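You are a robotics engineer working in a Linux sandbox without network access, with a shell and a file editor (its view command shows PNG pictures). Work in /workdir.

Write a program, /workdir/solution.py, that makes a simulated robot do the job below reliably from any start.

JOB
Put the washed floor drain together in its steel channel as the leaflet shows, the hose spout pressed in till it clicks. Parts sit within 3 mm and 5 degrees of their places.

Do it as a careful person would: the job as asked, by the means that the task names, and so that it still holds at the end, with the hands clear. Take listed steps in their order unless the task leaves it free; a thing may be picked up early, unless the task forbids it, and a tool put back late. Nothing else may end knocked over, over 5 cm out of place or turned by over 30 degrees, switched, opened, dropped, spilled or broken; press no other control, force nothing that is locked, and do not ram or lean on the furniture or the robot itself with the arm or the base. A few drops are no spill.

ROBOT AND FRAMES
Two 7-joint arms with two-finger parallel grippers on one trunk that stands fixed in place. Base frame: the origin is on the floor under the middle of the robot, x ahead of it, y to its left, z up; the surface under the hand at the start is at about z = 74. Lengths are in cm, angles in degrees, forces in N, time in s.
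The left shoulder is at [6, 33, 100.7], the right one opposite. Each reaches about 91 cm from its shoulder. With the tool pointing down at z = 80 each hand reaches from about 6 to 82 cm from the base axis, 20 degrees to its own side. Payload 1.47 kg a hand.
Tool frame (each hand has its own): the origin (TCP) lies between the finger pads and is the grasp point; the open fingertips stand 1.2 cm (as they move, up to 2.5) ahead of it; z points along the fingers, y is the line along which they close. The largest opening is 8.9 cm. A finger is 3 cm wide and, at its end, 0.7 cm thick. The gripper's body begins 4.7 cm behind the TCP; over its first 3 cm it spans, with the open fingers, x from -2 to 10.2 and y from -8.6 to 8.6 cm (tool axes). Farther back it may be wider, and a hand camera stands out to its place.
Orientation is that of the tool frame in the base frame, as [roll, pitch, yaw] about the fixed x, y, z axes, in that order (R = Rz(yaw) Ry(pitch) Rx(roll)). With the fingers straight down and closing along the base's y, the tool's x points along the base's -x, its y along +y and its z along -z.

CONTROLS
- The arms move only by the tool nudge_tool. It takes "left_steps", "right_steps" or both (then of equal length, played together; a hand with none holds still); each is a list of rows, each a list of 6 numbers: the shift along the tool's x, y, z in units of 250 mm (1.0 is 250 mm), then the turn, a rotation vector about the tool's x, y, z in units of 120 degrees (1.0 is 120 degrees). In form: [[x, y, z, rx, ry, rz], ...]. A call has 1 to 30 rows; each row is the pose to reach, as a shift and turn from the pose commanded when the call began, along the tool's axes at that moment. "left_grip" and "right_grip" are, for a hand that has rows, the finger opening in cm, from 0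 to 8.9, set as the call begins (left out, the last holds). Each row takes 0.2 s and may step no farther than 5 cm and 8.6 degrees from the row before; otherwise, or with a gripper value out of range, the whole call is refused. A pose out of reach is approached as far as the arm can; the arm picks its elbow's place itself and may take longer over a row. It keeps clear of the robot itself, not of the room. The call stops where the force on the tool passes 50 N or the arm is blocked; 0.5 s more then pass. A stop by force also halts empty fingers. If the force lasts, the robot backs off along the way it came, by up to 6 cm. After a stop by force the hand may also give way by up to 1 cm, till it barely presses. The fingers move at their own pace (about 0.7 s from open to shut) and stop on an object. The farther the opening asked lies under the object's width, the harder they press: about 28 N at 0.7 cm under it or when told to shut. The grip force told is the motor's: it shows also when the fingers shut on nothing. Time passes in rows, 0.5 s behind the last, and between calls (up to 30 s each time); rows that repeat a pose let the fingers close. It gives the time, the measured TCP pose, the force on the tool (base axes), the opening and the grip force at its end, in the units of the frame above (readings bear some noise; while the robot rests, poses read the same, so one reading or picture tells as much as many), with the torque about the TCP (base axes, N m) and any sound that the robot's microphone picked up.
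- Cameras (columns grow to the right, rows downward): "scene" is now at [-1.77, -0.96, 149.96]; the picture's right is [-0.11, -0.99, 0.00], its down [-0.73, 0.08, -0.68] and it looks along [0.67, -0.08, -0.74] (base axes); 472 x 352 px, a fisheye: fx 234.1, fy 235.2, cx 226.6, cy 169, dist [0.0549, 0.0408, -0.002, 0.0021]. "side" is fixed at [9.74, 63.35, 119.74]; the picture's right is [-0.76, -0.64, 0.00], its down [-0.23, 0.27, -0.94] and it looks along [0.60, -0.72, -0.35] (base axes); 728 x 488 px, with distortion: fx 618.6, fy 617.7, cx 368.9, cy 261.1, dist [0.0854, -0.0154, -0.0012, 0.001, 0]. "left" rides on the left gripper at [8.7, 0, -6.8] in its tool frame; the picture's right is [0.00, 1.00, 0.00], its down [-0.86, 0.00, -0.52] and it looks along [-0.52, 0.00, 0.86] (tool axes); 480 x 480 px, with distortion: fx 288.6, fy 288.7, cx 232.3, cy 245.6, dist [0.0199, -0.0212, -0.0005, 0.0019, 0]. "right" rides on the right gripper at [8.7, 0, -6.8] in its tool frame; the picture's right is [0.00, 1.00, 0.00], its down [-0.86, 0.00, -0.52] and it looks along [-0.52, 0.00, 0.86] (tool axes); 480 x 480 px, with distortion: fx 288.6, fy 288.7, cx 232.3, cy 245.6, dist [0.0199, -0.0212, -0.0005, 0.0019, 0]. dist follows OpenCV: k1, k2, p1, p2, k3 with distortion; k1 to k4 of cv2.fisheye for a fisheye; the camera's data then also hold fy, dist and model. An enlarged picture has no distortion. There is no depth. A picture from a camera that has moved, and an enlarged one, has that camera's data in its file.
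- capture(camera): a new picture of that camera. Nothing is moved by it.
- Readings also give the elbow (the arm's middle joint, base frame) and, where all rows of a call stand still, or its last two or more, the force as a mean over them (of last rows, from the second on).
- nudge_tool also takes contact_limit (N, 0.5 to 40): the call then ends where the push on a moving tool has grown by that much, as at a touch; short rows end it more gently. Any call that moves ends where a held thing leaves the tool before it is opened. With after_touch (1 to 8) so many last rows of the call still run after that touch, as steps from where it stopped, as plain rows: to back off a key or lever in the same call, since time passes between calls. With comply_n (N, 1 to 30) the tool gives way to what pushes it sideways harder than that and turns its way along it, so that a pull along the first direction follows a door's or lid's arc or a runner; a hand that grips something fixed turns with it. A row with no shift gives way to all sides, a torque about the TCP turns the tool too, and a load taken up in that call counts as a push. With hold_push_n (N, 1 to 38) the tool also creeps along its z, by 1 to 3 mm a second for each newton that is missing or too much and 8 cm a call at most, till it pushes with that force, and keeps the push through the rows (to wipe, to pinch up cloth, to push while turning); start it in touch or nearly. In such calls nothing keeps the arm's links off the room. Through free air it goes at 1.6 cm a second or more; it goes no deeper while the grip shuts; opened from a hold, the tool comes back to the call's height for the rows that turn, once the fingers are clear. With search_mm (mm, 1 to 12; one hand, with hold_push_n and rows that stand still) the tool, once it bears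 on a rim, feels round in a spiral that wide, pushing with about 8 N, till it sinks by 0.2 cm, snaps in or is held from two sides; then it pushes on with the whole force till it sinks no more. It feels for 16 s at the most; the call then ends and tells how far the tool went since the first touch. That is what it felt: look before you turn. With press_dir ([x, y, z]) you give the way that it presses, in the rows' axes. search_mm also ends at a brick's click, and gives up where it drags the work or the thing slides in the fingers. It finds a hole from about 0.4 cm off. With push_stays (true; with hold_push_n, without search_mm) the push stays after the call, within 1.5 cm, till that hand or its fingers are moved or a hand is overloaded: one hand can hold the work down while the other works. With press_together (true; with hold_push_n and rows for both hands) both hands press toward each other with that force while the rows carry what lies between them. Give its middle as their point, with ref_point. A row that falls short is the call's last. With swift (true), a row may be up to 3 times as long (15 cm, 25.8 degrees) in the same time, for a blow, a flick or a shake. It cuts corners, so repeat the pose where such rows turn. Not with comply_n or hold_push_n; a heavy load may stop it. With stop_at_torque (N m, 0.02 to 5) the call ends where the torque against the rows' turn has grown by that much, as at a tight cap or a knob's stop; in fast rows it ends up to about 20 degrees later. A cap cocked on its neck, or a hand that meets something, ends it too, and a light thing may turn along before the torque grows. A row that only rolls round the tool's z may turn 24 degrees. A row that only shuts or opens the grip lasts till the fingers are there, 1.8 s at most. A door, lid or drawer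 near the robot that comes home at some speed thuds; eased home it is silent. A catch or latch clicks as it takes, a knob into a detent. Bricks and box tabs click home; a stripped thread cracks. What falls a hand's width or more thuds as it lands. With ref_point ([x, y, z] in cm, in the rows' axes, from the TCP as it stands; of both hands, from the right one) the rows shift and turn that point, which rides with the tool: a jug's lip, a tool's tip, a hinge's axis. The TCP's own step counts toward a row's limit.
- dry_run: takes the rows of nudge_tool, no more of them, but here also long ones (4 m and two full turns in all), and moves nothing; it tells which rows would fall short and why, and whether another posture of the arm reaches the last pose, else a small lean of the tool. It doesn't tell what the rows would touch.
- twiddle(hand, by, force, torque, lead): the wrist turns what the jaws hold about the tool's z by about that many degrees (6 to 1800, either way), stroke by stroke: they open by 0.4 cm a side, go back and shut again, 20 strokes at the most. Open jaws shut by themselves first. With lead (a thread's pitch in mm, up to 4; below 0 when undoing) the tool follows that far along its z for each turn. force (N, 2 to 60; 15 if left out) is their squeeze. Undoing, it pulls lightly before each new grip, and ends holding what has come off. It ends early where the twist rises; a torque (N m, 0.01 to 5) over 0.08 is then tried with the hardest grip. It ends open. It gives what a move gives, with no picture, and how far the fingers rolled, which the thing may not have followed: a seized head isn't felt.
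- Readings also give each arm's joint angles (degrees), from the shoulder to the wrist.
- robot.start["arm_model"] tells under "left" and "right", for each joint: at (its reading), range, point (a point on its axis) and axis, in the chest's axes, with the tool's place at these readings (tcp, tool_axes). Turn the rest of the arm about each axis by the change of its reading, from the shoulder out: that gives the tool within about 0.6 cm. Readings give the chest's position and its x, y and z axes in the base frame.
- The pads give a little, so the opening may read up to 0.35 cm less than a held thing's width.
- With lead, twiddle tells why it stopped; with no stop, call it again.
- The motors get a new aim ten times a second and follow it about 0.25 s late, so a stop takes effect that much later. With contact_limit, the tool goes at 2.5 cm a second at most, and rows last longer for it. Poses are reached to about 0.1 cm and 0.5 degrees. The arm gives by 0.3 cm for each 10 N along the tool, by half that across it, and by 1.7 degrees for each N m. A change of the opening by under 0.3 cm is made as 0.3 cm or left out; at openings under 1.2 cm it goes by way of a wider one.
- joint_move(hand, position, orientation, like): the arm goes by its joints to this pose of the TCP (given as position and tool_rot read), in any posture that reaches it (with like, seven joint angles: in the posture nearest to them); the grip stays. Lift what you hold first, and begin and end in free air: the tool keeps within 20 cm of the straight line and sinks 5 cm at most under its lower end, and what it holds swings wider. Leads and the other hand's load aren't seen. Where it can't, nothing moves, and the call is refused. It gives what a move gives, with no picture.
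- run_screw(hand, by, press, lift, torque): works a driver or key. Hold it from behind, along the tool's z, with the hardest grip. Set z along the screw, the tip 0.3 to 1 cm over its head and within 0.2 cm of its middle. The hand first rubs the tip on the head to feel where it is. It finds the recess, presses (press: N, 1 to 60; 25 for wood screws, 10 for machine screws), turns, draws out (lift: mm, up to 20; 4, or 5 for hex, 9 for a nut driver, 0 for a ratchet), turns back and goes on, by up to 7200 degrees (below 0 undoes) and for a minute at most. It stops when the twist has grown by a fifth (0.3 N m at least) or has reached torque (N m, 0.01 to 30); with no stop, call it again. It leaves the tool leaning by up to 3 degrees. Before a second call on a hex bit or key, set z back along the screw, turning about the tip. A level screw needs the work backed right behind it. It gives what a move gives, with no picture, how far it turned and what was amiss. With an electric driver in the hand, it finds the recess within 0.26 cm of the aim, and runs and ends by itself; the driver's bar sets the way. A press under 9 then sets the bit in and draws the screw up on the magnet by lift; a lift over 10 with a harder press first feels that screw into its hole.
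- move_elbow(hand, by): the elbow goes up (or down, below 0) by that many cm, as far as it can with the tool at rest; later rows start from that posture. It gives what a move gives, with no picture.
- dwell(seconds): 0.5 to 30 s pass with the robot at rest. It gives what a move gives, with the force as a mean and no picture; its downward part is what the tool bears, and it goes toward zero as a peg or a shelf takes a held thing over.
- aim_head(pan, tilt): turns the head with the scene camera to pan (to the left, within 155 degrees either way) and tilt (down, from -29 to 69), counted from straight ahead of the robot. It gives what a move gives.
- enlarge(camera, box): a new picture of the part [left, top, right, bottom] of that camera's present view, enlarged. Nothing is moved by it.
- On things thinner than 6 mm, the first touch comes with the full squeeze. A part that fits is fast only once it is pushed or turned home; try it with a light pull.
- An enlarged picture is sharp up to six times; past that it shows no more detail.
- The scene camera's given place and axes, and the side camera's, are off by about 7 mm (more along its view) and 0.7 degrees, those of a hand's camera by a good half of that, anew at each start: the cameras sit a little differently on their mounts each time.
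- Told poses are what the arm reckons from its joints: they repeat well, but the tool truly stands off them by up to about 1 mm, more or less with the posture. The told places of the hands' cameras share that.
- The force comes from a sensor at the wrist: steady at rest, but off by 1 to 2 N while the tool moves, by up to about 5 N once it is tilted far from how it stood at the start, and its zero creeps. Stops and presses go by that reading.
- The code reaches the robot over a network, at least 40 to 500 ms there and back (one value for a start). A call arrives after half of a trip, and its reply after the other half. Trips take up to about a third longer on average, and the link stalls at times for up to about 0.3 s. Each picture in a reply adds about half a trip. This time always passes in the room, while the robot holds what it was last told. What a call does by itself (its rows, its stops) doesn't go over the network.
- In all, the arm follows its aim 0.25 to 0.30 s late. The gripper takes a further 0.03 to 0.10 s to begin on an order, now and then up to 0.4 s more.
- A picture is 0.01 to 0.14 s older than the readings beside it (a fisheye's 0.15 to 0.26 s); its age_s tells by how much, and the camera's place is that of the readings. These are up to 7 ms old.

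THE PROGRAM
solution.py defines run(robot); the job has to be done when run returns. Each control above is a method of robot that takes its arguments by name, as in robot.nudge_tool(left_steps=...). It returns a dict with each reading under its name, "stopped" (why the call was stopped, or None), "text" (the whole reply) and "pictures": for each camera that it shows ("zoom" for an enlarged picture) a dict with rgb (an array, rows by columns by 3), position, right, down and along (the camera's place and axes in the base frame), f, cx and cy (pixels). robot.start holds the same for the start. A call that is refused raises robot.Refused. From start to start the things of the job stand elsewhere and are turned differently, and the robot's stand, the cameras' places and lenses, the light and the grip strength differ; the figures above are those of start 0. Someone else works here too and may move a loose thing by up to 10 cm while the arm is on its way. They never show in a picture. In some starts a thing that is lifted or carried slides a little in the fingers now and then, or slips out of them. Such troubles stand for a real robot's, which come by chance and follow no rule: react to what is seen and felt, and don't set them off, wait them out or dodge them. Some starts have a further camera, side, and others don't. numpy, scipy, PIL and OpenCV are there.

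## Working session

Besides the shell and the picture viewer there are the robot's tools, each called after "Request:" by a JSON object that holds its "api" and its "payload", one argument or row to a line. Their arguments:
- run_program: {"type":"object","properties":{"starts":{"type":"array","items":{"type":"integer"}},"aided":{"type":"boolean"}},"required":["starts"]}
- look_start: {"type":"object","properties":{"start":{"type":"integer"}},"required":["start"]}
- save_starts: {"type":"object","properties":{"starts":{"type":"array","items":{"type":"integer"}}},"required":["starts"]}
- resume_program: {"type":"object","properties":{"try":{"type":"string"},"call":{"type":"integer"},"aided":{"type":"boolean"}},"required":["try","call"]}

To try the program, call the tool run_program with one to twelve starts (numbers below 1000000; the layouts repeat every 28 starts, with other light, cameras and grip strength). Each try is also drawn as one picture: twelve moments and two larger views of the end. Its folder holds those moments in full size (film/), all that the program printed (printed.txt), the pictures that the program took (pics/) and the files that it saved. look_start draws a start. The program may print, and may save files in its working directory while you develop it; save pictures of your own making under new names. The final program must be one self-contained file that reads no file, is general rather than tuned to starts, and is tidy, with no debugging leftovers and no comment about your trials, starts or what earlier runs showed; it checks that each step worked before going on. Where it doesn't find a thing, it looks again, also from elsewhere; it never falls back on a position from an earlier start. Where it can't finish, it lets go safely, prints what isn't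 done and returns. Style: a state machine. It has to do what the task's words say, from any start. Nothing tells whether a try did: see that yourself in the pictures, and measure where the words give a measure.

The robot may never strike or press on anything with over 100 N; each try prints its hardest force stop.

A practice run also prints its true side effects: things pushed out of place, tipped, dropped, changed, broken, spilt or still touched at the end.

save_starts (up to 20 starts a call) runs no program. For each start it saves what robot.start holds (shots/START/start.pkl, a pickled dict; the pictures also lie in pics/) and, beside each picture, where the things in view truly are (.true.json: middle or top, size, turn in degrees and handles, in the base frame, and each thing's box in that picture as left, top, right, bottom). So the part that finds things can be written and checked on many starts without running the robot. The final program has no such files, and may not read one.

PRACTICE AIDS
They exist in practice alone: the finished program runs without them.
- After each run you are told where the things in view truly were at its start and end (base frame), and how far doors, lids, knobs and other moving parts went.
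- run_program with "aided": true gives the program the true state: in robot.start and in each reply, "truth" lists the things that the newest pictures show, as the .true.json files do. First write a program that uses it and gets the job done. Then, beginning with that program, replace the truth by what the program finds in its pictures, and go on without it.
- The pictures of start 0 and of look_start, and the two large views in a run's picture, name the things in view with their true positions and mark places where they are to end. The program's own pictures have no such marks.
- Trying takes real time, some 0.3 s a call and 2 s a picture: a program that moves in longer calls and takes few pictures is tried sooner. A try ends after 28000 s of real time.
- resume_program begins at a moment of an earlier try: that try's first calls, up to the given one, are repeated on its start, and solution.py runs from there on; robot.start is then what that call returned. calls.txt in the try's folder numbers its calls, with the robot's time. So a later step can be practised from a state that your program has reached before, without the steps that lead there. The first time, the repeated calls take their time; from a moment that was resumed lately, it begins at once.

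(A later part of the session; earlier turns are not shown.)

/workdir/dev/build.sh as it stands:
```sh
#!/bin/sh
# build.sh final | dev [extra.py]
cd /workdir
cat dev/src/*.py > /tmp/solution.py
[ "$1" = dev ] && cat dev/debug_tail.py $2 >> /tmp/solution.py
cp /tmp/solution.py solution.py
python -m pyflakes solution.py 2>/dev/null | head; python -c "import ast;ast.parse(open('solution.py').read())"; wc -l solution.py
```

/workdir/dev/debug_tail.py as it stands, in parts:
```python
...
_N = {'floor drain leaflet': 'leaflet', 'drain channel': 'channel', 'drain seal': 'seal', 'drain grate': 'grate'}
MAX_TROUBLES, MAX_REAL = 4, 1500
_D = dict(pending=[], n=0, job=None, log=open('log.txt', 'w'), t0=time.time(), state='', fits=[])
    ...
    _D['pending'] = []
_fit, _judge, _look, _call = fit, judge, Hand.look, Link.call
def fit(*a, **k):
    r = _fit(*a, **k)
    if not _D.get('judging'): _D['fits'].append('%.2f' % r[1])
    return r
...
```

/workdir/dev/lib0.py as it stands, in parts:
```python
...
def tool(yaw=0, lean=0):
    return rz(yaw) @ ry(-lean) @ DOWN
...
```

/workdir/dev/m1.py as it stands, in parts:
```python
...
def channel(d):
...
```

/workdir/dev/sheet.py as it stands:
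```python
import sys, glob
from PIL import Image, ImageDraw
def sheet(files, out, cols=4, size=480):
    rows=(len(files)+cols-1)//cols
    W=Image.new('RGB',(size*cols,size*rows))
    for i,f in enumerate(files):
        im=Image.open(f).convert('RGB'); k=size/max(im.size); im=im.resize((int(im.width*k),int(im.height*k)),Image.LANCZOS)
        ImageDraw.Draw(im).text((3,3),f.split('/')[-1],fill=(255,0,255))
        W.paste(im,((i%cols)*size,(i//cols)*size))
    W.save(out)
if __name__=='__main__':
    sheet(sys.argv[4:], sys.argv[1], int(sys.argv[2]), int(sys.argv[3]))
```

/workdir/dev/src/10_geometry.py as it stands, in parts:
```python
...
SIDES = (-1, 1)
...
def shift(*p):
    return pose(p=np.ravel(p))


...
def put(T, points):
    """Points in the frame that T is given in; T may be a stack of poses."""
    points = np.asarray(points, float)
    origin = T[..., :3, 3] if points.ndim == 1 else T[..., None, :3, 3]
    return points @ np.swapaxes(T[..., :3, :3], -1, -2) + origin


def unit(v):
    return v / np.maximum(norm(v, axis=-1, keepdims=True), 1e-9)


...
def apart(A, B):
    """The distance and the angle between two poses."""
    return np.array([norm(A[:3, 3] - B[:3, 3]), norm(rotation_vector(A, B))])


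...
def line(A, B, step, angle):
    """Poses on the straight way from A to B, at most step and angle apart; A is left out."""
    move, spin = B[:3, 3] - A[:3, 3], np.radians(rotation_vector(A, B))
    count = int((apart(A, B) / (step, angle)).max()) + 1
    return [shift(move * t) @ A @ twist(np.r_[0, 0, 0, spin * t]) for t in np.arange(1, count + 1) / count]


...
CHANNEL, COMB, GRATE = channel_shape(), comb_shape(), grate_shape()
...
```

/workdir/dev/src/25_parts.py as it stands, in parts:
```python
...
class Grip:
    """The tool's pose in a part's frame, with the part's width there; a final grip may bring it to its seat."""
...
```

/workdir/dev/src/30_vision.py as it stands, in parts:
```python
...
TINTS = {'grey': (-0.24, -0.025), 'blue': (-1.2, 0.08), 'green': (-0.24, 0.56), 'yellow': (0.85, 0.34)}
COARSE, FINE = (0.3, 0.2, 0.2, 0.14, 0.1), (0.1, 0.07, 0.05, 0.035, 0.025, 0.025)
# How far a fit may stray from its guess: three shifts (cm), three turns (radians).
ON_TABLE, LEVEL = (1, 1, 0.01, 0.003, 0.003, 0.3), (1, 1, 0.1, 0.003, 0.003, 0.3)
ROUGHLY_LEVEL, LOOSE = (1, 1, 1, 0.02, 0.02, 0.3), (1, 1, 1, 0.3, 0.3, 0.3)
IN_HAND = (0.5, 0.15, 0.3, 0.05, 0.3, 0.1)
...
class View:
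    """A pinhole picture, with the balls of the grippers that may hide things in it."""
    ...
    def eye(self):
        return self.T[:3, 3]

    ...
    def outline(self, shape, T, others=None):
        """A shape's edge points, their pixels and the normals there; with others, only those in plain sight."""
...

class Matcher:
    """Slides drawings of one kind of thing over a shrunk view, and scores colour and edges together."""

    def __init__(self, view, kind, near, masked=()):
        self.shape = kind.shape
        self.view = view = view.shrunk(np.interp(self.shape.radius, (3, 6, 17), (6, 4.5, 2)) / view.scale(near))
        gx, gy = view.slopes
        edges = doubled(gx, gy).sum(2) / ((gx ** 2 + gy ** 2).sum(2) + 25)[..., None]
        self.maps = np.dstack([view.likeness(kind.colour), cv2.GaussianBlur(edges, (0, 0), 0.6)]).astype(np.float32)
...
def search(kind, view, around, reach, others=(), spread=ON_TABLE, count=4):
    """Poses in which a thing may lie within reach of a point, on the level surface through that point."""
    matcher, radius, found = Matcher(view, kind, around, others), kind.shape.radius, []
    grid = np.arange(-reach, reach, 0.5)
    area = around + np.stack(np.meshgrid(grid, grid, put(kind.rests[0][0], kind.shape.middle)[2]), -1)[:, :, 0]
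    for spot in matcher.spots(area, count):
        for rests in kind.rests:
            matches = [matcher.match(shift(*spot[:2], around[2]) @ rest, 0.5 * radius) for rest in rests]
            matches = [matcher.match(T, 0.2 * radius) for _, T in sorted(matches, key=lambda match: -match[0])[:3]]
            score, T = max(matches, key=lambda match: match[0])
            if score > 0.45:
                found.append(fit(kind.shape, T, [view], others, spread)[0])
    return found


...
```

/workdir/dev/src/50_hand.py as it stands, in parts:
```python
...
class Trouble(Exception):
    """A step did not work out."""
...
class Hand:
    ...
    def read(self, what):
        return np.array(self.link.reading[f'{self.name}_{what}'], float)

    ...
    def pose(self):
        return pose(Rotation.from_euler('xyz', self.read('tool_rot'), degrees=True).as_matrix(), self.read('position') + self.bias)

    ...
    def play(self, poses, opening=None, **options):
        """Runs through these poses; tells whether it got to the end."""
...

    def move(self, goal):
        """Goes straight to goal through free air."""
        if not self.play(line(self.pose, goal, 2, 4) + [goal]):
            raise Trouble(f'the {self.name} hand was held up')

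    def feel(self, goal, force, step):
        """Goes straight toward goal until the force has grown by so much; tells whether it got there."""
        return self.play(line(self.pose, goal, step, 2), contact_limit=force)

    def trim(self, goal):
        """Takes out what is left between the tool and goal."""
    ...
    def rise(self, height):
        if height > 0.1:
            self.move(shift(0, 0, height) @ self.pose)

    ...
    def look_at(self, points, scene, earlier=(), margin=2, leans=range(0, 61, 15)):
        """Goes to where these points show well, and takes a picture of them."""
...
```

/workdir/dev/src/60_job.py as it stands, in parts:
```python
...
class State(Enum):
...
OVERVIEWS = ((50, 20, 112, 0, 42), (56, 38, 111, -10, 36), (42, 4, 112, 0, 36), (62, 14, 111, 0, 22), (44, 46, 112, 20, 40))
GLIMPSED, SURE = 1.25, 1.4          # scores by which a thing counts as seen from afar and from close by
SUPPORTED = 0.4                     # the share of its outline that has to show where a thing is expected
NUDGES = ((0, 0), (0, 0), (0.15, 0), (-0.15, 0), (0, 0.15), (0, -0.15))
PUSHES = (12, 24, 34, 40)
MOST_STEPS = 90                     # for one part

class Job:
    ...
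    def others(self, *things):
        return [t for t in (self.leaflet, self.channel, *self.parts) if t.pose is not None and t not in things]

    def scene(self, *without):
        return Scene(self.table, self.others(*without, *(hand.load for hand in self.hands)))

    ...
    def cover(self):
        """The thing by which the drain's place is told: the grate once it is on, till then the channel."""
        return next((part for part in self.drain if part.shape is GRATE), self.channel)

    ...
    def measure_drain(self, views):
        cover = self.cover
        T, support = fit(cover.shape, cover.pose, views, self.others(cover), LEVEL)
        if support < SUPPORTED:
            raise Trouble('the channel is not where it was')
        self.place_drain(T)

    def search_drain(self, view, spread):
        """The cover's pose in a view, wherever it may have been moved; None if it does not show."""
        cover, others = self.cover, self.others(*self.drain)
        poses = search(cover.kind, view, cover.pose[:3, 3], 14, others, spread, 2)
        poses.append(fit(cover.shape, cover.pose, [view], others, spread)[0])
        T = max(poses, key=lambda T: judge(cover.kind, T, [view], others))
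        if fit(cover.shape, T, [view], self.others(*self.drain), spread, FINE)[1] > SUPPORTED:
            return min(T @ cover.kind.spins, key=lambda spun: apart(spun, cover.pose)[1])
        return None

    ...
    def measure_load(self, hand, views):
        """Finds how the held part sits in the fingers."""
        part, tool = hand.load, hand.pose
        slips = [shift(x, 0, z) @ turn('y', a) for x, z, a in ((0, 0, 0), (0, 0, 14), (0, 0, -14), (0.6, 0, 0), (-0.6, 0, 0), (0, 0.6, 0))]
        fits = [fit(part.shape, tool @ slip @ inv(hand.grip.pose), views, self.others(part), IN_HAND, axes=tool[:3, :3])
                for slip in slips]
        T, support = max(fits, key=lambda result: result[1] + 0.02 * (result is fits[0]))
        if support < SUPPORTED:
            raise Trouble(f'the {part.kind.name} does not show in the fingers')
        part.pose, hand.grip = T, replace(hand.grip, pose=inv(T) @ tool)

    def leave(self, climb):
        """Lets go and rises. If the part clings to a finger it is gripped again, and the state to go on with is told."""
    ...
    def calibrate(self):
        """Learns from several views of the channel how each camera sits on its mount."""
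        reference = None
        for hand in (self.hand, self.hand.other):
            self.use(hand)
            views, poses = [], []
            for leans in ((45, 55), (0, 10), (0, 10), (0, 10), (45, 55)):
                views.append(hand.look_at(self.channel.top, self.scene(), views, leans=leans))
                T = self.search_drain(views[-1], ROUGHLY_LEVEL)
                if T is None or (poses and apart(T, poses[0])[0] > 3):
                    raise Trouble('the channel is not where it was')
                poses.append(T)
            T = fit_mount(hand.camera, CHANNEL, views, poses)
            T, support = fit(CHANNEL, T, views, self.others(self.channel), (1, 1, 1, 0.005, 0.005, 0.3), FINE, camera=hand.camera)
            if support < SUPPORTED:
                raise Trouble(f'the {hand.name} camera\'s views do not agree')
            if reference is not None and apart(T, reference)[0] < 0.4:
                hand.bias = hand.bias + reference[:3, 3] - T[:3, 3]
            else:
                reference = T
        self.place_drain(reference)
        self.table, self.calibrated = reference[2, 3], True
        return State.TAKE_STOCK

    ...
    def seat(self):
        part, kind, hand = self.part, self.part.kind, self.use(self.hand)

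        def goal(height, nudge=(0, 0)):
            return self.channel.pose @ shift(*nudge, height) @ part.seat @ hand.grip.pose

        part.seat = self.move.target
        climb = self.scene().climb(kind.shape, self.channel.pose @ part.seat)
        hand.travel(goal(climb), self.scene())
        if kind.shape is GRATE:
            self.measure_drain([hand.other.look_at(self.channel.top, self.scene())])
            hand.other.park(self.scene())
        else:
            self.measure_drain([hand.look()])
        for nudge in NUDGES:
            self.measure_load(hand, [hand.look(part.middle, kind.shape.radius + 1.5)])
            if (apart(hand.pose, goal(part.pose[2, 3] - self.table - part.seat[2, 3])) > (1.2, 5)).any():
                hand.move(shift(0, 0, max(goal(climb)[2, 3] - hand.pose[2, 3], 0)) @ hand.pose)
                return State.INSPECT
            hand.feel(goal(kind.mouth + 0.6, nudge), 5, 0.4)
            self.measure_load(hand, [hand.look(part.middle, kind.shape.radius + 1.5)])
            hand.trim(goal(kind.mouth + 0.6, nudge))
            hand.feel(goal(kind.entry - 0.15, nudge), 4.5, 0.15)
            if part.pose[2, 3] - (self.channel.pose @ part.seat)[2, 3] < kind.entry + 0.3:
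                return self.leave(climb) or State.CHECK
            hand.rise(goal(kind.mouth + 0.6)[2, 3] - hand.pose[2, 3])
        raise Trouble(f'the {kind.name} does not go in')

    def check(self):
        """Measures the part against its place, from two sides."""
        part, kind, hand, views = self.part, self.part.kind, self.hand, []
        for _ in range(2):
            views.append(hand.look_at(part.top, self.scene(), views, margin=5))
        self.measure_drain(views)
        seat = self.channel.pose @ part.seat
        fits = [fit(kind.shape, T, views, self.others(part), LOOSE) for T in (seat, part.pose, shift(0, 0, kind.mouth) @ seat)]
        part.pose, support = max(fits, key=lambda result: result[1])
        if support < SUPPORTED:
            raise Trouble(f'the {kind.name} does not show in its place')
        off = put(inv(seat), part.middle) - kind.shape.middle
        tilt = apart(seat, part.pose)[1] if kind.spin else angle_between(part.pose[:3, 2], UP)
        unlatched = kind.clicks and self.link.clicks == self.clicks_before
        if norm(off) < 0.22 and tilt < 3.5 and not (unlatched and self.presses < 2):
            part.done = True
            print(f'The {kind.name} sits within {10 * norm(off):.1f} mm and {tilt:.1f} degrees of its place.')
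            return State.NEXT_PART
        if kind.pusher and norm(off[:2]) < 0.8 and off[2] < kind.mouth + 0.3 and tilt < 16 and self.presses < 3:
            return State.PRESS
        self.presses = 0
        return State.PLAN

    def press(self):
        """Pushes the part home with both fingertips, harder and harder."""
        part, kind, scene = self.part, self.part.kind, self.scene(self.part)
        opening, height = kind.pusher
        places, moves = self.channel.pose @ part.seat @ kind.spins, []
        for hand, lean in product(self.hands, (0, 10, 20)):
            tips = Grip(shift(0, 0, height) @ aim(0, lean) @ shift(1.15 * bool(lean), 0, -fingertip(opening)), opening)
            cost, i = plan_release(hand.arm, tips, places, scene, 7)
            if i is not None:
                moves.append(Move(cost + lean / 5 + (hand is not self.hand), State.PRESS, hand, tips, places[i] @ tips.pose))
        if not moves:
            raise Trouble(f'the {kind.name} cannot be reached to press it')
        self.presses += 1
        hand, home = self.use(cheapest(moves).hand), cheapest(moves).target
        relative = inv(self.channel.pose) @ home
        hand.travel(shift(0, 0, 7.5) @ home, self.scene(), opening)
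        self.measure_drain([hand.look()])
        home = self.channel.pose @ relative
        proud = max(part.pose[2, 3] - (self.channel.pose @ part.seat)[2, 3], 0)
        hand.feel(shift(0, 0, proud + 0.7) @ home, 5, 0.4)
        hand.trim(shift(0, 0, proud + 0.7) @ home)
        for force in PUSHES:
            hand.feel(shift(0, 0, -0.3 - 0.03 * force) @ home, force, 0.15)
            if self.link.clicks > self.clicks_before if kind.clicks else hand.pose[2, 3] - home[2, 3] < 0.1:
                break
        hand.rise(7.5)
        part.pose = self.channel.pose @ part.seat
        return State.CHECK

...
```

```bash
cd /workdir && cut -c1-230 runs/014_start6/log.txt | sed -n '/^  c410 /,$p' | grep -v "^  c.* nudge . n1[0-9] t" | head -120; cat runs/014_start6/printed.txt | head -40
```

```text
    v133 0.56 0.27 0.25 0.36 0.29 0.40  | hannel e[ 0.   -0.05  0.09] tilt 0/0 | grate e[ 0.06 -0.07  0.12] tilt 0/0
  c412 nudge r n5 L5 t843 [48.65 11.59 88.36] F [-0.2  0.1 -2. ] w 3.83 23.4 q [ 27  27  25 101 -29  45  57] 
    v134 0.55 0.28 0.28 0.36 0.30 0.40  | hannel e[ 0.   -0.05  0.09] tilt 0/0 | grate e[ 0.01 -0.03  0.12] tilt 0/0
  c414 nudge r n10 L4.5 t846 [48.65 11.56 87.17] F [-0.4 -0.1  2.1] w 3.83 23.5 q [ 27  28  25 101 -30  44  58] 
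  c415 nudge r n4 t848 [48.64 11.54 87.16] F [0.2 0.  1.1] w 4.85 0.1 q [ 27  28  25 101 -30  44  58] 
  c416 nudge r n3 t850 [48.67 11.55 89.9 ] F [-0.1 -0.1  1.1] w 4.85 0.1 q [ 26  26  26 100 -28  47  56] 
    v135 0.61 0.16  | hannel e[ 0.   -0.05  0.09] tilt 0/0 | grate e[ 0.01 -0.08  0.13] tilt 0/0
CHECK grate real 729 call 417
  c418 nudge r n8 t852 [57.52  8.48 95.69] F [-0.1  0.1  1.1] w 4.85 0.0 q [ 28  43  19  58 -13  81  75] 
    v136   | hannel e[ 0.   -0.05  0.09] tilt 0/0 | grate e[ 0.01 -0.08  0.13] tilt 0/0
  c421 nudge r n5 t858 [55.73 11.77 95.76] F [-0.1 -0.1  0.7] w 4.85 0.1 q [ 25  49  36  52 -26  85 -38] 
  c422 joint r n0 t860 [55.76 11.74 95.71] F [-0.3 -0.3  0.6] w 4.85 0.0 q [ 41  45   2  54  -1  82 -48] 
  c423 dwell r n0 t861 [55.84 11.72 95.61] F [-0.9 -0.1  0.9] w 4.85 0.0 q [ 41  45   2  54  -1  82 -48] 
    v137 0.61 0.62 0.62 0.62  | hannel e[ 0.05 -0.01  0.08] tilt 0/0 | grate e[ 0.   -0.09  0.07] tilt 0/0
NEXT_PART grate real 736 call 424
FIND hose spout real 736 call 424
  c426 nudge r n1 t866 [ 67.48 -26.97  93.17] F [-0.4  0.2  0.6] w 4.85 0.0 q [ 14  31 -12  81   7  68 -44] 
    v138 0.10 0.17 0.49 0.10 J0.65 J1.06 J1.76 J0.75  | hannel e[ 0.05 -0.01  0.08] tilt 0/0 |  spout e[0.54 0.31 0.06] tilt 104/103
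  c429 nudge r n8 t873 [ 64.05 -35.18  93.24] F [-0.4  0.1  0.6] w 4.85 0.0 q [ 28  27 -37  92  18  67  76] 
  c430 joint r n0 t874 [ 64.   -35.17  93.19] F [-0.6  0.1  0.8] w 4.85 0.1 q [-1 23 -1 93  0 64 88] 
  c431 dwell r n0 t875 [ 64.   -35.18  93.15] F [-0.4  0.2  0.7] w 4.85 0.1 q [-1 23 -1 93  0 64 88] 
    v139 0.07 0.13 0.50 0.07 J0.55 J0.87 J1.95 J0.39 J1.95  | hannel e[ 0.05 -0.01  0.08] tilt 0/0 |  spout e[ 0.04 -0.05 -0.01] tilt 104/103
PLAN hose spout real 745 call 432
  -> PICK right cost 4.69 grip [ 0.85  0.   -0.75] lean 105 w 2.9
PICK hose spout real 753 call 432
  c433 nudge r n7 t886 [ 64.62 -32.61  90.27] F [-0.3  0.1  0.8] w 4.85 0.1 q [-4 26  4 93 -1 62 58] 
    v140 0.56  | hannel e[ 0.05 -0.01  0.08] tilt 0/0 |  spout e[ 0.04 -0.05 -0.01] tilt 104/103
  c435 nudge r n20 L6 t891 [ 64.66 -32.65  80.46] F [-0.2  0.   1. ] w 4.85 0.2 q [-3 34  4 98 -1 49 58] 
    v141 0.61  | hannel e[ 0.05 -0.01  0.08] tilt 0/0 |  spout e[ 0.08 -0.01 -0.01] tilt 104/103
  c437 nudge r n10 L6 t894 [ 64.76 -32.64  77.45] F [-0.4  0.1  0.9] w 4.85 0.0 q [-2 37  3 98 -2 46 60] 
    v142 0.61  | hannel e[ 0.05 -0.01  0.08] tilt 0/0 |  spout e[ 0.07 -0.03 -0.01] tilt 104/103
  c439 nudge r n2 t895 [ 64.7  -32.57  77.47] F [-0.4 -0.1  0.9] w 4.85 0.0 q [-3 37  4 98 -1 46 59] 
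  c440 nudge r n4 t896 [ 64.7  -32.57  77.47] F [-0.4 -0.1  1. ] w 2.81 28.0 q [-3 37  4 98 -1 46 59] 
  c441 nudge r n8 t899 [ 64.68 -32.61  90.23] F [-0.5 -0.3  0.3] w 2.81 28.0 q [-3 26  3 93  0 62 58] 
INSPECT hose spout real 766 call 441
  -> HAND_OVER right cost 4.35 grip [0.   0.7  3.77] lean 0 w 4.2
    v143 0.64 0.34 0.29 0.61 0.61 0.32  | hannel e[ 0.05 -0.01  0.08] tilt 0/0 |  spout e[ 0.02 -0.14  0.1 ] tilt 103/103
HAND_OVER hose spout real 769 call 442
  c444 nudge r n6 t906 [51.73 -2.57 97.45] F [-1.6  0.3  0.6] w 2.81 27.9 q [-13  28  26 105  63  80  51] 
  c446 nudge l n5 t912 [ 48.73   3.4  107.03] F [ 1.  -0.5  0.4] w 6.04 0.1 q [-22 -13  45 118  38  55  26] 
  c447 joint l n0 t913 [ 48.83   3.29 106.94] F [ 1.1 -0.3  0.3] w 6.04 0.1 q [ 28  -9   0 119  26  50  35] 
  c448 dwell l n0 t914 [ 48.76   3.33 106.98] F [ 1.1 -0.6  0.1] w 6.04 0.1 q [ 28  -9   0 119  26  50  35] 
    v144 0.66 0.20 0.19 0.66 0.66 0.39  | hannel e[ 0.05 -0.01  0.08] tilt 0/0 |  spout e[ 0.01 -0.11 -0.06] tilt 30/30
    v145   | hannel e[ 0.05 -0.01  0.08] tilt 0/0 |  spout e[ 0.01 -0.11 -0.06] tilt 30/30
  c451 nudge l n14 L5 t919 [ 49.52   1.38 103.49] F [ 0.9 -0.5  0.7] w 6.04 0.0 q [ 29  -5   1 120  28  44  34] 
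    v146 0.66 0.18 0.18 0.66 0.66 0.65  | hannel e[ 0.05 -0.01  0.08] tilt 0/0 |  spout e[ 0.01 -0.11 -0.05] tilt 30/30
    v147   | hannel e[ 0.05 -0.01  0.08] tilt 0/0 |  spout e[ 0.01 -0.11 -0.05] tilt 30/30
  c454 nudge l n10 L5 t922 [ 49.99  -0.01 101.01] F [ 0.6 -0.4  0.6] w 6.04 0.1 q [ 30  -1   2 120  29  40  32] 
  c455 nudge l n4 t924 [ 49.93   0.06 100.99] F [0.3 0.  0.6] w 4.09 27.7 q [ 30  -1   2 120  29  40  33] 
  c456 nudge r n4 t925 [51.7  -2.55 97.46] F [-1.3  0.3  0.9] w 4.72 0.1 q [-13  28  26 105  63  80  50] 
  c457 nudge r n5 t927 [54.   -8.93 99.34] F [-1.3  0.1  0.9] w 4.72 0.1 q [-18  28  23 100  59  88  52] 
  c459 nudge r n5 t932 [ 29.95 -49.93 108.02] F [ 0.9 -0.2  0.9] w 4.72 0.0 q [-38 -47  -4 140   7  75 -42] 
INSPECT hose spout real 799 call 459
  -> SEAT left cost 0.30 grip [0.04 0.76 3.77] lean 1 w 4.2
    v148 0.66 0.67 0.24 0.67 0.65 0.28  | hannel e[ 0.05 -0.01  0.08] tilt 0/0 |  spout e[ 0.02 -0.09  0.07] tilt 30/30
SEAT hose spout real 800 call 460
  c461 nudge l n9 t935 [48.42 11.62 91.58] F [ 0.4 -0.1  0.6] w 4.09 27.6 q [ 27   5  -1 120   0  56  36] 
    v149 0.62 0.66 0.66 0.28 0.66 0.51 0.53  | hannel e[ 0.01 -0.19  0.16] tilt 0/0 |  spout e[ 0.01 -0.18  0.04] tilt 0/0
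    v150   | hannel e[ 0.01 -0.19  0.16] tilt 0/0 |  spout e[ 0.01 -0.18  0.04] tilt 0/0
  c464 nudge l n3 L5 t937 [48.29 11.48 90.38] F [ 0.5 -0.2  0.6] w 4.09 27.5 q [ 28   6  -1 121   0  54  37] 
    v151 0.65 0.30 0.26 0.35 0.42 0.53  | hannel e[ 0.01 -0.19  0.16] tilt 0/0 |  spout e[-0.02 -0.07  0.04] tilt 0/0
  c466 nudge l n11 L4.5 t940 [48.33 11.44 88.86] F [ 0.4 -0.1  0.6] w 4.09 27.9 q [ 28   7  -1 122   0  52  37] 
  c467 nudge l n4 t942 [48.33 11.44 88.86] F [0.4 0.  0.7] w 5.02 0.1 q [ 28   7  -1 122   0  52  37] 
  c468 nudge l n3 t943 [48.29 11.45 91.9 ] F [ 0.5 -0.4  0.1] w 5.02 0.1 q [ 27   4   0 120   0  56  37] 
    v152 0.62 0.21  | hannel e[ 0.01 -0.19  0.16] tilt 0/0 |  spout e[ 0.02 -0.21  0.22] tilt 0/0
CHECK hose spout real 814 call 469
  c470 nudge l n5 t945 [ 51.04  12.62 100.9 ] F [ 0.5 -0.1  0.7] w 5.02 0.2 q [ 26   3  -2 106   0  70  54] 
    v153   | hannel e[ 0.01 -0.19  0.16] tilt 0/0 |  spout e[ 0.02 -0.21  0.22] tilt 0/0
  c473 nudge l n1 t950 [ 50.06   9.5  100.94] F [ 0.3 -0.2  0.1] w 5.02 0.2 q [ 25   4   3 105   0  71 -32] 
    v154 0.67 0.59 0.60 0.17  | hannel e[-0.   -0.15  0.17] tilt 0/0 |  spout e[-0.   -0.12 -0.03] tilt 0/0
PRESS hose spout real 819 call 474
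  c475 nudge l n8 t953 [49.1  11.69 96.91] F [ 0.4 -0.3  0.4] w 3.27 0.1 q [ 25   2   2 114   0  64   6] 
    v155 0.69  | hannel e[ 0.   -0.16  0.18] tilt 0/0 |  spout e[-0.   -0.12 -0.03] tilt 0/0
  c477 nudge l n17 L5 t957 [49.15 11.53 90.1 ] F [ 0.4 -0.5  0.4] w 3.27 0.1 q [ 25   6   2 120   0  53   7] 
  c478 nudge l n9 L12 t960 [49.2  11.5  89.39] F [-1.1  0.3 10.2] w 3.33 1.0 q [ 25   7   2 121  -1  51   7] 
  c479 nudge l n7 L24 t962 [49.25 11.57 89.35] F [-5.3  4.  24.6] w 3.14 0.2 q [ 24   7   2 121   0  52   6]  heard: snap
  c480 nudge l n5 t964 [49.04 11.61 95.29] F [ 0.4 -0.1  0.3] w 3.4 0.1 q [ 24   3   2 115   0  62   6] 
  TROUBLE the left hand was held up
CALIBRATE: the channel is not where it was
CALIBRATE: the channel is not where it was
CALIBRATE: the channel is not where it was
CALIBRATE: the channel is not where it was
The seal sits within 1.3 mm and 1.8 degrees of its place.
The odour trap sits within 1.6 mm and 2.3 degrees of its place.
The dip tube sits within 1.5 mm and 2.2 degrees of its place.
The hair basket sits within 1.8 mm and 1.4 degrees of its place.
The hair comb sits within 0.8 mm and 0.9 degrees of its place.
The hair comb sits within 0.4 mm and 1.1 degrees of its place.
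The grate sits within 1.1 mm and 0.2 degrees of its place.
^^^^^^^^^
SystemError: dev abort: the left hand was held up

real 837 s, calls 480, pictures 156
```

```bash
cd /workdir && sed -n '353,357p;478,481p' runs/014_start6/calls.txt | cut -c1-400; ls runs/014_start6/pics | head; grep -n "TOUCH" runs/014_start6/log.txt | head -3 | cut -c1-400; grep -rh "commanded pose" runs/0*/printed.txt | head -3 | cut -c1-700
```

```text
353 749.4 s nudge_tool
354 749.5 s enlarge
355 750.7 s nudge_tool
356 753.5 s nudge_tool
357 754.5 s nudge_tool
478 959.5 s nudge_tool
479 962.0 s nudge_tool
480 963.6 s nudge_tool
000_left.json
000_left.png
000_right.json
000_right.png
000_scene.json
000_scene.png
000_side.json
000_side.png
010_zoom.json
010_zoom.png
199:  c169 nudge l n9 L4.5 t408 [50.87 10.41 81.99] F [ 0.1 -0.3  0.5] w 1.35 27.1 q [ 18  18   9 119  -5  43  83] row 9 (left hand): TOUCH; the commanded pose now lies on the row's line, as far along as t
344:  c283 nudge l n11 L4.5 t629 [48.99 11.82 84.37] F [ 0.3 -0.4  0.6] w 5.41 26.8 q [ 40   8 -14 133   4  31   0] row 11 (left hand): TOUCH; the commanded pose now lies on the row's line, as far along as 
435:  c356 nudge r n27 L4.5 t754 [40.32 12.39 87.19] F [-0.7 -0.6  0.2] w 1.39 25.5 q [ 45  24   9 101  -4  54 -30] row 11 (right hand): TOUCH; the commanded pose now lies on the row's line, as far along as
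jm 143.4 stopped (left hand): the force on the tool passed its limit at 62 N (the readings are from after the stop); the commanded pose is now the measured one [ 3.12 -1.99  4.39] [ 29.  51.  -0. 116.  -0. -52.   0.] [29.4, 44.7, -0.6, 111.0, 0.1, -35.3, -0.4]
stopped stopped in row 14 (left hand): the force on the tool changed by as much as was asked; the commanded pose now lies on the row's line, as far along as the tool got
touch 17.9 stopped in row 14 (left hand): the force on the tool changed by as much as was asked; the commanded pose now lies on the row's line, as far along as the tool got [49.26, 11.81, 81.59] F [0.4, 0.4, 0.6] w 5.08 0.2 []
```

```bash
cd /workdir && cut -c1-200 runs/014_start6/log.txt | sed -n '1,/^TAKE_STOCK/p' | grep -v "^  c" | head -70; python dev/sheet.py /workdir/pics/s.png 4 400 runs/014_start6/v0{02,10,18,26,15,23,24,36}.jpg
```

```text
PREPARE  real 0 call 0
SURVEY  real 4 call 4
    v0  
    v1 0.17 0.53 0.24 0.22 J0.81 J1.62 J0.71 J0.69 0.22 0.25 0.13 J0.62 J0.73 J0.59  | hannel e[ 0.32 -0.16 -0.91] tilt 1/0
CALIBRATE  real 19 call 15
  TROUBLE the channel is not where it was
    v2 0.17 0.31 0.34 J1.69 J1.92 J2.02 0.36  | hannel e[ 0.32 -0.16 -0.91] tilt 1/0
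RECOVER  real 25 call 19
SURVEY  real 25 call 19
    v3   | hannel e[ 0.32 -0.16 -0.91] tilt 1/0
    v4 0.71 J-0.04 J0.88 J1.11 0.75 0.10 J1.68 J0.38 0.16 J0.89 0.25 0.57 J1.08 J1.66  | hannel e[ 0.18 -0.14 -0.84] tilt 1/0
CALIBRATE  real 39 call 27
    v5 0.31 0.32 0.56 J1.03 J1.61 J2.20 0.56  | hannel e[ 0.18 -0.14 -0.84] tilt 1/0
    v6 0.35 0.27 0.50 J2.03 J1.75 J2.18 0.50  | hannel e[ 0.18 -0.14 -0.84] tilt 1/0
    v7 0.31 0.47 J1.74 J2.14 0.47  | hannel e[ 0.18 -0.14 -0.84] tilt 1/0
    v8 0.40 0.43 0.56 J2.09 J2.06 J2.21 0.57  | hannel e[ 0.18 -0.14 -0.84] tilt 1/0
    v9 0.28 0.47 J0.87 J1.93 0.48 0.52  | hannel e[ 0.18 -0.14 -0.84] tilt 1/0
  TROUBLE the channel is not where it was
    v10 0.09 0.15 0.34 J0.55 J1.03 J1.83 0.33  | hannel e[ 0.18 -0.14 -0.84] tilt 1/0
RECOVER  real 70 call 46
SURVEY  real 70 call 46
    v11   | hannel e[ 0.18 -0.14 -0.84] tilt 1/0
    v12 0.53 0.17 0.23 0.28 J1.88 J0.71 J0.88 J0.69 0.55 0.19 0.20 J1.87 J0.81 J0.84  | hannel e[ 0.7  -0.08 -0.49] tilt 0/0
CALIBRATE  real 89 call 58
    v13 0.48 0.40 0.40 J2.20 J2.04 J2.04 0.50  | hannel e[ 0.7  -0.08 -0.49] tilt 0/0
    v14 0.50 0.41 J2.15 J1.97 0.52  | hannel e[ 0.7  -0.08 -0.49] tilt 0/0
    v15 0.31 0.31 0.37 J1.01 J1.83 J1.97 0.41  | hannel e[ 0.7  -0.08 -0.49] tilt 0/0
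    v16 0.59 0.52 0.45 J2.27 J2.27 J2.04 0.59  | hannel e[ 0.7  -0.08 -0.49] tilt 0/0
    v17 0.28 0.15 0.42 J1.23 J1.22 J1.80 0.42 0.46  | hannel e[ 0.7  -0.08 -0.49] tilt 0/0
  TROUBLE the channel is not where it was
    v18 0.39 0.32 0.33 J1.70 J1.37 J1.90 0.36  | hannel e[ 0.7  -0.08 -0.49] tilt 0/0
RECOVER  real 118 call 76
SURVEY  real 118 call 76
    v19   | hannel e[ 0.7  -0.08 -0.49] tilt 0/0
    v20 0.24 J0.74 0.47 0.12 0.28 J1.52 J0.64 J0.80 0.53 0.19 0.12 J1.51 J0.84 J0.32  | hannel e[ 0.54 -0.15 -0.55] tilt 0/0
CALIBRATE  real 135 call 86
    v21 0.43 0.33 0.50 J2.13 J1.85 J2.16 0.51  | hannel e[ 0.54 -0.15 -0.55] tilt 0/0
    v22 0.46 0.42 J2.08 J2.02 0.49  | hannel e[ 0.54 -0.15 -0.55] tilt 0/0
    v23 0.31 0.30 0.41 J1.08 J1.89 J2.06 0.44  | hannel e[ 0.54 -0.15 -0.55] tilt 0/0
    v24 0.36 0.29 0.40 J1.32 J1.65 J1.80 0.41  | hannel e[ 0.54 -0.15 -0.55] tilt 0/0
    v25 0.55 0.17 0.36 J2.18 J1.25 J2.00 0.55 0.51  | hannel e[ 0.54 -0.15 -0.55] tilt 0/0
  TROUBLE the channel is not where it was
    v26 0.35 0.27 0.39 J1.65 J0.90 J1.86 0.38  | hannel e[ 0.54 -0.15 -0.55] tilt 0/0
RECOVER  real 168 call 104
SURVEY  real 168 call 104
    v27   | hannel e[ 0.54 -0.15 -0.55] tilt 0/0
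    v28 0.01 0.31 J0.68 J0.84 0.20 0.23 0.22 J0.81 J0.90 J0.77 0.11 0.23 J0.67 J1.01 
SURVEY  real 181 call 110
    v29  
    v30 0.23 0.23 0.21 0.53 J0.92 J0.73 J0.69 J1.51 0.22 0.21 0.14 J0.64 J0.70 J0.58  | hannel e[-0.   -0.04  0.07] tilt 1/0
CALIBRATE  real 199 call 119
    v31 0.34 0.31 0.55 J1.30 J1.51 J2.11 0.55  | hannel e[-0.   -0.04  0.07] tilt 1/0
    v32 0.32 0.44 0.55 J2.00 J2.26 J2.30 0.55  | hannel e[-0.   -0.04  0.07] tilt 1/0
    v33 0.40 0.48 J2.10 J2.18 0.48  | hannel e[-0.   -0.04  0.07] tilt 1/0
    v34 0.38 0.51 0.53 J2.08 J2.29 J2.28 0.53  | hannel e[-0.   -0.04  0.07] tilt 1/0
    v35 0.47 0.22 0.47 J2.28 J1.82 J2.29 0.48 0.53  | hannel e[-0.   -0.04  0.07] tilt 1/0
    v36 0.28 0.33 0.55 J1.04 J1.75 J2.20 0.56  | hannel e[-0.   -0.04  0.07] tilt 1/0
    v37 0.46 0.45 0.53 J2.09 J2.01 J2.08 0.53  | hannel e[-0.   -0.04  0.07] tilt 1/0
    v38 0.32 0.52 J1.69 J2.14 0.52  | hannel e[-0.   -0.04  0.07] tilt 1/0
    v39 0.59 0.45 0.59 J2.24 J2.10 J2.24 0.59  | hannel e[-0.   -0.04  0.07] tilt 1/0
  table 74.05584341796346 [('left', array([-0.1 , -0.14, -0.79]), array([-0.28, -0.01,  0.04]), array([ 0.  , -0.02,  0.07])), ('right', array([-0.09,  0.31, -0.64]), array([-0.32,  0.08,  0.16]), arr
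    v40 0.20 0.36 0.53 J1.04 J1.63 J2.07 0.53 0.54  | hannel e[ 0.05 -0.06  0.08] tilt 0/0
TAKE_STOCK  real 251 call 147
```

View /workdir/pics/s.png

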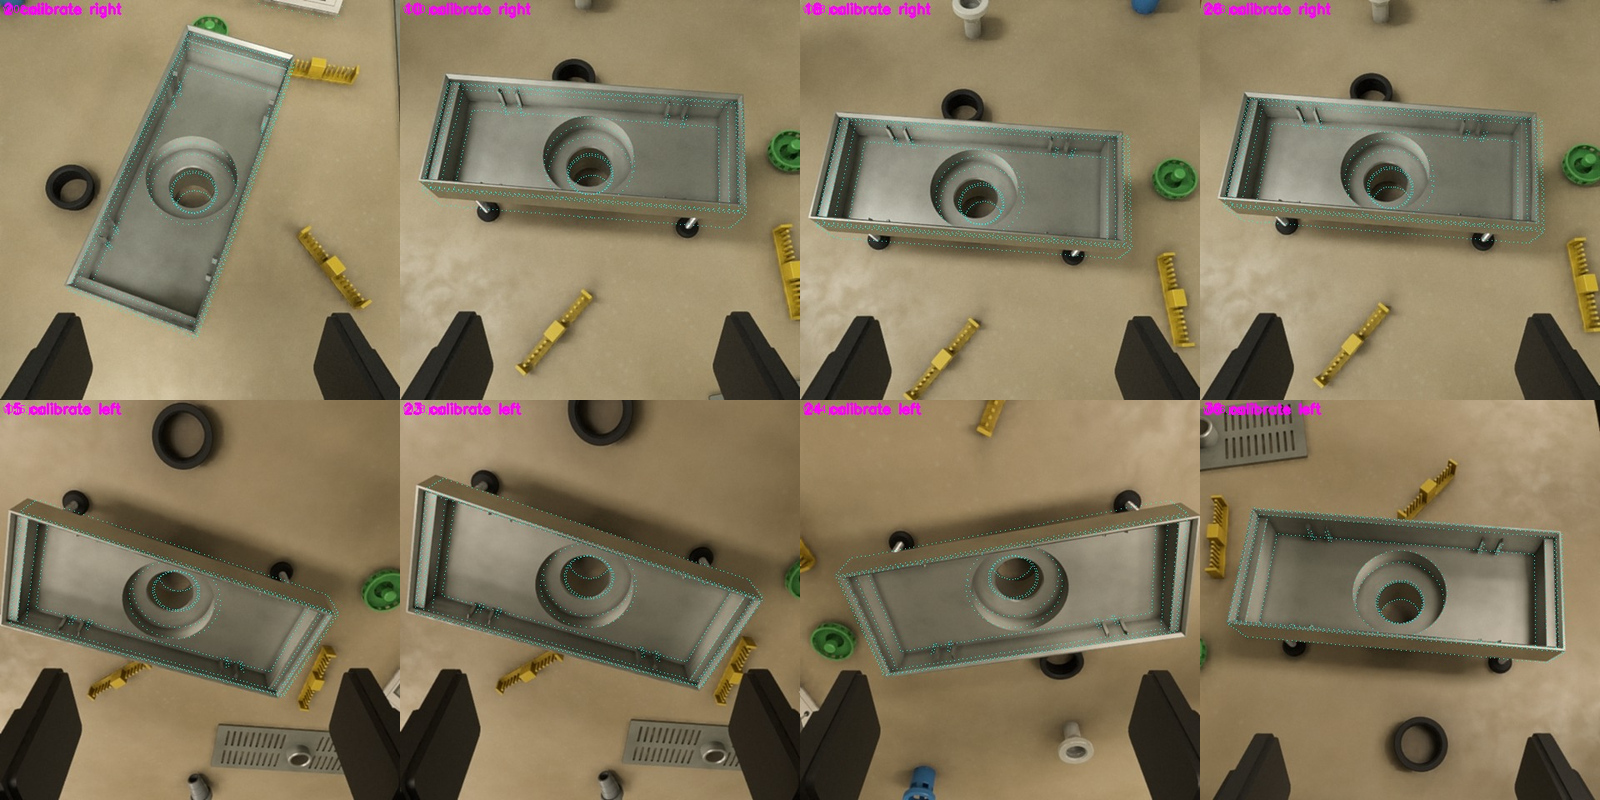

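```bash
cd /workdir && cat > dev/bench.py <<'EOF'
import glob
for f in sorted(glob.glob('/workdir/dev/src/*.py')): exec(open(f).read())
import pickle, time, sys, json
from types import SimpleNamespace as NS
np.set_printoptions(precision=2,suppress=True,linewidth=170)
NAMES={'floor drain leaflet':'leaflet','drain channel':'channel','drain seal':'seal','drain grate':'grate'}
def folder(run): return glob.glob(f'/workdir/runs/{run}*')[0]
def restore(job, snap):
    for t, (_, t.pose, t.seat, t.done) in zip((job.leaflet, job.channel, *job.parts), snap['things']): pass
    job.table, job.calibrated, job.rounds = snap['table'], snap['calibrated'], 1
    job.part = None if snap['part'] is None else job.parts[snap['part']]
    for h in job.hands:
        d = snap['hands'][h.name]
        h.camera.mount, h.camera.table_tint, h.bias, h.asked = d['mount'], d['tint'], d['bias'], d['asked']
        h.load, h.grip = job.part if d['load'] else None, d['grip'] and Grip(*d['grip'])
        T = d['pose']
        job.link.reading.update({h.name+'_position': T[:3,3]-h.bias, h.name+'_tool_rot': Rotation.from_matrix(T[:3,:3]).as_euler('xyz',degrees=True), h.name+'_joint angles': d['q'], h.name+'_width': d['grip'][1] if d['load'] else d['asked']})
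        if h.name == snap['hand']: job.hand = h
    return job
def new_job(run): return Job(NS(start=pickle.load(open(folder(run)+'/start.pkl','rb'))))
def snap(run, name): return restore(new_job(run), pickle.load(open(glob.glob(f'{folder(run)}/s{name}*.pkl')[0],'rb')))
def load(run, n, when='before', job=None):
    d=pickle.load(open(f'{folder(run)}/v{n:03d}.pkl','rb'))
    job=job or restore(new_job(run), d[when])
    hand=next(h for h in job.hands if h.name==d['hand'])
    if hand.camera.table_tint is None: hand.camera.table_tint=d['after']['hands'][hand.name]['tint']
    return job, View(d['rgb'],d['told'],d['focus'],d['centre'],hand.camera,d['balls']), d
def truth(d, name): return [x for x in d['truth'] or [] if NAMES.get(x['name'],x['name'])==name]
def draw(view, items, name=None, k=1):
    img=cv2.resize(view.rgb,None,fx=k,fy=k,interpolation=cv2.INTER_CUBIC)
    for (shape,T),c in zip(items,[(255,0,0),(0,255,255),(255,0,255),(0,255,0),(255,255,0)]*9):
        for u,v in view.outline(shape,T,())[1]: img[int((v+.5)*k),int((u+.5)*k)]=c
    if name: cv2.imwrite(name,img[...,::-1])
    return img
EOF
cat > /tmp/t.py <<'EOF'
exec(open('/workdir/dev/bench.py').read())
def shaken(shape,T,views,others,spread,jolts,blurs):
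    best=fit(shape,T,views,others,spread); n=1
    for _ in range(3):
        T=best[0]; mid=put(T,shape.middle)
        axes=[T[:3,0],T[:3,1],unit(mid-views[0].eye)]
        tries=[fit(shape,shift(s*j*a)@T,views,others,spread,blurs) for a in axes for s in SIDES for j in jolts]; n+=len(tries)
        new=max(tries,key=lambda r:r[1])
        if new[1]<best[1]+0.02: break
        best=new
    return best,n
for n in (2,10,18,26,15,23,24,6,7,9,17,22,33):
    job,view,d=load('014',n); o=job.others(job.channel); line='%2d %.2f'%(n,fit(CHANNEL,job.channel.pose,[view],o,ROUGHLY_LEVEL)[1])
    for jolts,blurs in (((0.6,),(0.2,0.14,0.1)+FINE),((0.9,),(0.2,0.14,0.1)+FINE),((0.4,0.9),(0.14,0.1,0.07,0.05,0.025))):
        t=time.time(); r,k=shaken(CHANNEL,job.channel.pose,[view],o,ROUGHLY_LEVEL,jolts,blurs); line+=' | %.2f n%d %.1fs'%(r[1],k,time.time()-t)
    t=time.time(); r=fit(CHANNEL,job.channel.pose,[view],o,ROUGHLY_LEVEL,(0.8,0.8,0.6,0.6,0.45,0.45,0.3,0.3)+COARSE+FINE); line+=' | wide %.2f %.1fs'%(r[1],time.time()-t)
    print(line)
EOF
python /tmp/t.py
```

```text
 2 0.34 | 0.48 n13 1.0s | 0.48 n13 1.0s | 0.47 n25 1.1s | wide 0.49 0.2s
10 0.34 | 0.56 n13 0.8s | 0.56 n13 0.8s | 0.56 n37 1.3s | wide 0.56 0.2s
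18 0.33 | 0.58 n13 0.8s | 0.59 n19 1.1s | 0.58 n37 1.2s | wide 0.59 0.1s
26 0.39 | 0.55 n19 1.1s | 0.54 n13 0.8s | 0.39 n13 0.5s | wide 0.55 0.2s
15 0.37 | 0.56 n13 0.8s | 0.56 n13 0.8s | 0.55 n25 0.8s | wide 0.56 0.2s
23 0.41 | 0.57 n13 0.9s | 0.57 n13 0.9s | 0.57 n37 1.4s | wide 0.57 0.2s
24 0.40 | 0.55 n13 0.9s | 0.55 n13 0.9s | 0.56 n37 1.4s | wide 0.56 0.2s
 6 0.50 | 0.50 n7 0.5s | 0.50 n7 0.5s | 0.50 n13 0.5s | wide 0.50 0.2s
 7 0.47 | 0.52 n13 0.9s | 0.52 n13 0.9s | 0.52 n25 1.0s | wide 0.52 0.2s
 9 0.47 | 0.47 n7 0.5s | 0.47 n7 0.5s | 0.47 n13 0.5s | wide 0.48 0.2s
17 0.42 | 0.56 n13 0.8s | 0.55 n13 0.8s | 0.56 n37 1.2s | wide 0.56 0.1s
22 0.42 | 0.52 n19 1.5s | 0.48 n13 1.0s | 0.52 n37 1.6s | wide 0.52 0.2s
33 0.48 | 0.53 n13 0.8s | 0.48 n7 0.4s | 0.52 n25 0.9s | wide 0.53 0.2s
```

```bash
cd /workdir && cat > dev/edit.py <<'EOF'
import glob
def sub(old, new, count=1):
    hits=[f for f in sorted(glob.glob('/workdir/dev/src/*.py')) if old in open(f).read()]
    assert len(hits)==1, (len(hits), old[:80])
    s=open(hits[0]).read(); assert s.count(old)==count, (s.count(old), old[:80])
    open(hits[0],'w').write(s.replace(old,new))
def redef(name, new, indent='    '):
    import re
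    for f in sorted(glob.glob('/workdir/dev/src/*.py')):
        s=open(f).read()
        m=list(re.finditer(r'^%sdef %s\(.*?(?=^\n*(?:%s)?\S(?<![ ]))'%(indent,name,indent) ,s,re.S|re.M))
        lines=s.split('\n'); at=[i for i,l in enumerate(lines) if l.startswith(f'{indent}def {name}(')]
        if len(at)==1:
            i=at[0]; j=i+1
            while j<len(lines) and (not lines[j].strip() or lines[j].startswith(indent+' ')): j+=1
            while not lines[j-1].strip(): j-=1
            open(f,'w').write('\n'.join(lines[:i]+(new.strip('\n').split('\n') if new.strip() else [])+lines[j:])); return
        assert not at, name
    raise KeyError(name)
EOF
cp -r dev/src dev/src_v1
cat > /tmp/e.py <<'EOF'
exec(open('/workdir/dev/edit.py').read())
sub("COARSE, FINE = (0.3, 0.2, 0.2, 0.14, 0.1), (0.1, 0.07, 0.05, 0.035, 0.025, 0.025)",
    "# How far (cm) a fit looks for edges, step by step.\nWIDE, COARSE, FINE = (0.8, 0.8, 0.6, 0.6, 0.45, 0.45, 0.3), (0.3, 0.2, 0.2, 0.14, 0.1), (0.1, 0.07, 0.05, 0.035, 0.025, 0.025)")
sub('''class Matcher:''','''def best_fit(shape, guesses, views, others, spread, axes=np.eye(3)):
    """The best of the fits from these guesses, reaching near and far for edges; the first one wins a near tie."""
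    fits = [fit(shape, T, views, others, spread, blurs + FINE, axes) for T in guesses for blurs in (COARSE, WIDE + COARSE)]
    return max(fits, key=lambda result: result[1] + 0.01 * (result is fits[0]))


class Matcher:''')
sub("found.append(fit(kind.shape, T, [view], others, spread)[0])","found.append(best_fit(kind.shape, [T], [view], others, spread)[0])")
redef('move','''
    def move(self, goal):
        """Goes straight to goal through free air; coming off a push, that takes a second go."""
        for _ in range(2):
            if self.play(line(self.pose, goal, 2, 4) + [goal]):
                return
            if self.link.reading['stopped']:
                break
        raise Trouble(f'the {self.name} hand was held up')
''')
sub("T, support = fit(cover.shape, cover.pose, views, self.others(cover), LEVEL)","T, support = best_fit(cover.shape, [cover.pose], views, self.others(cover), LEVEL)")
sub("poses.append(fit(cover.shape, cover.pose, [view], others, spread)[0])","poses.append(best_fit(cover.shape, [cover.pose], [view], others, spread)[0])")
sub('''        fits = [fit(part.shape, tool @ slip @ inv(hand.grip.pose), views, self.others(part), IN_HAND, axes=tool[:3, :3])
                for slip in slips]
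        T, support = max(fits, key=lambda result: result[1] + 0.02 * (result is fits[0]))
''','''        guesses = [tool @ slip @ inv(hand.grip.pose) for slip in slips]
        T, support = best_fit(part.shape, guesses, views, self.others(part), IN_HAND, tool[:3, :3])
''')
sub('''        fits = [fit(kind.shape, T, views, self.others(part), LOOSE) for T in (seat, part.pose, shift(0, 0, kind.mouth) @ seat)]
        part.pose, support = max(fits, key=lambda result: result[1])
''','''        part.pose, support = best_fit(kind.shape, (seat, part.pose, shift(0, 0, kind.mouth) @ seat), views, self.others(part), LOOSE)
''')
sub('''        unlatched = kind.clicks and self.link.clicks == self.clicks_before
        if norm(off) < 0.22 and tilt < 3.5 and not (unlatched and self.presses < 2):
''','''        snug = self.link.clicks > self.clicks_before if kind.clicks else off[2] < 0.1 and tilt < 1.5
        if norm(off) < 0.22 and tilt < 3.5 and (snug or not kind.pusher or self.presses >= 2):
''')
sub("self.presses < 3:","self.presses < len(PUSHES):")
sub("PUSHES = (12, 24, 34, 40)","PUSHES = (24, 33, 40)")
sub('''        self.presses += 1
        hand, home''','''        hand, home''')
sub('''        for force in PUSHES:
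            hand.feel(shift(0, 0, -0.3 - 0.03 * force) @ home, force, 0.15)
            if self.link.clicks > self.clicks_before if kind.clicks else hand.pose[2, 3] - home[2, 3] < 0.1:
                break
        hand.rise(7.5)
''','''        for force in PUSHES[self.presses:]:
            hand.feel(shift(0, 0, -0.3 - GIVE * force) @ home, force, 0.18)
            hand.move(shift(0, 0, proud + 0.7) @ home)
            if not kind.clicks or self.link.clicks > self.clicks_before:
                break
        self.presses += 1
        hand.rise(7)
''')
sub("MOST_STEPS = 90 ","GIVE = 0.07                         # how far arm and fingers give, in cm for each newton\nMOST_STEPS = 90 ")
sub('''            hand.feel(goal(kind.entry - 0.15, nudge), 4.5, 0.15)
            if part.pose[2, 3] - (self.channel.pose @ part.seat)[2, 3] < kind.entry + 0.3:
                return self.leave(climb) or State.CHECK
''','''            for force in (4.5, 11):
                hand.feel(goal(kind.entry - 0.15, nudge), force, 0.15)
                if part.pose[2, 3] - (self.channel.pose @ part.seat)[2, 3] < kind.entry + 0.3:
                    return self.leave(climb) or State.CHECK
''')
sub("        part.seat = self.move.target\n","        part.seat, self.clicks_before = self.move.target, self.link.clicks\n")
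sub("NUDGES = ((0, 0), (0, 0), (0.15, 0), (-0.15, 0), (0, 0.15), (0, -0.15))","NUDGES = ((0, 0), (0, 0.15), (0, -0.15), (0.15, 0), (-0.15, 0))")
sub('''            views, poses = [], []
            for leans in ((45, 55), (0, 10), (0, 10), (0, 10), (45, 55)):
                views.append(hand.look_at(self.channel.top, self.scene(), views, leans=leans))
                T = self.search_drain(views[-1], ROUGHLY_LEVEL)
                if T is None or (poses and apart(T, poses[0])[0] > 3):
                    raise Trouble('the channel is not where it was')
                poses.append(T)
''','''            views, poses, poor = [], [], []
            while len(views) < len(CALIBRATION_LEANS):
                view = hand.look_at(self.channel.top, self.scene(), views + poor, leans=CALIBRATION_LEANS[len(views)])
                T = self.search_drain(view, ROUGHLY_LEVEL)
                if T is None and len(poor) < 3:
                    poor.append(view)
                elif T is None or (poses and apart(T, poses[0])[0] > 3):
                    raise Trouble('the channel is not where it was')
                else:
                    views.append(view)
                    poses.append(T)
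''')
sub("GLIMPSED, SURE =","CALIBRATION_LEANS = ((45, 55), (0, 10), (0, 10), (0, 10), (45, 55))\nGLIMPSED, SURE =")
EOF
python /tmp/e.py && sed -i 's/^_fit, _judge, _look, _call = fit, judge, Hand.look, Link.call/_fit, _judge, _look, _call, _best = fit, judge, Hand.look, Link.call, best_fit\ndef best_fit(*a, **k):\n    was = _D.get("judging"); _D["judging"] = True\n    r = _best(*a, **k)\n    _D["judging"] = was; _D["fits"].append("%.2f" % r[1])\n    return r/' dev/debug_tail.py && sed -i 's/^MAX_TROUBLES, MAX_REAL = 4, 1500/MAX_TROUBLES, MAX_REAL = 5, 1800/' dev/debug_tail.py && dev/build.sh dev
```

```text
1726 solution.py
```

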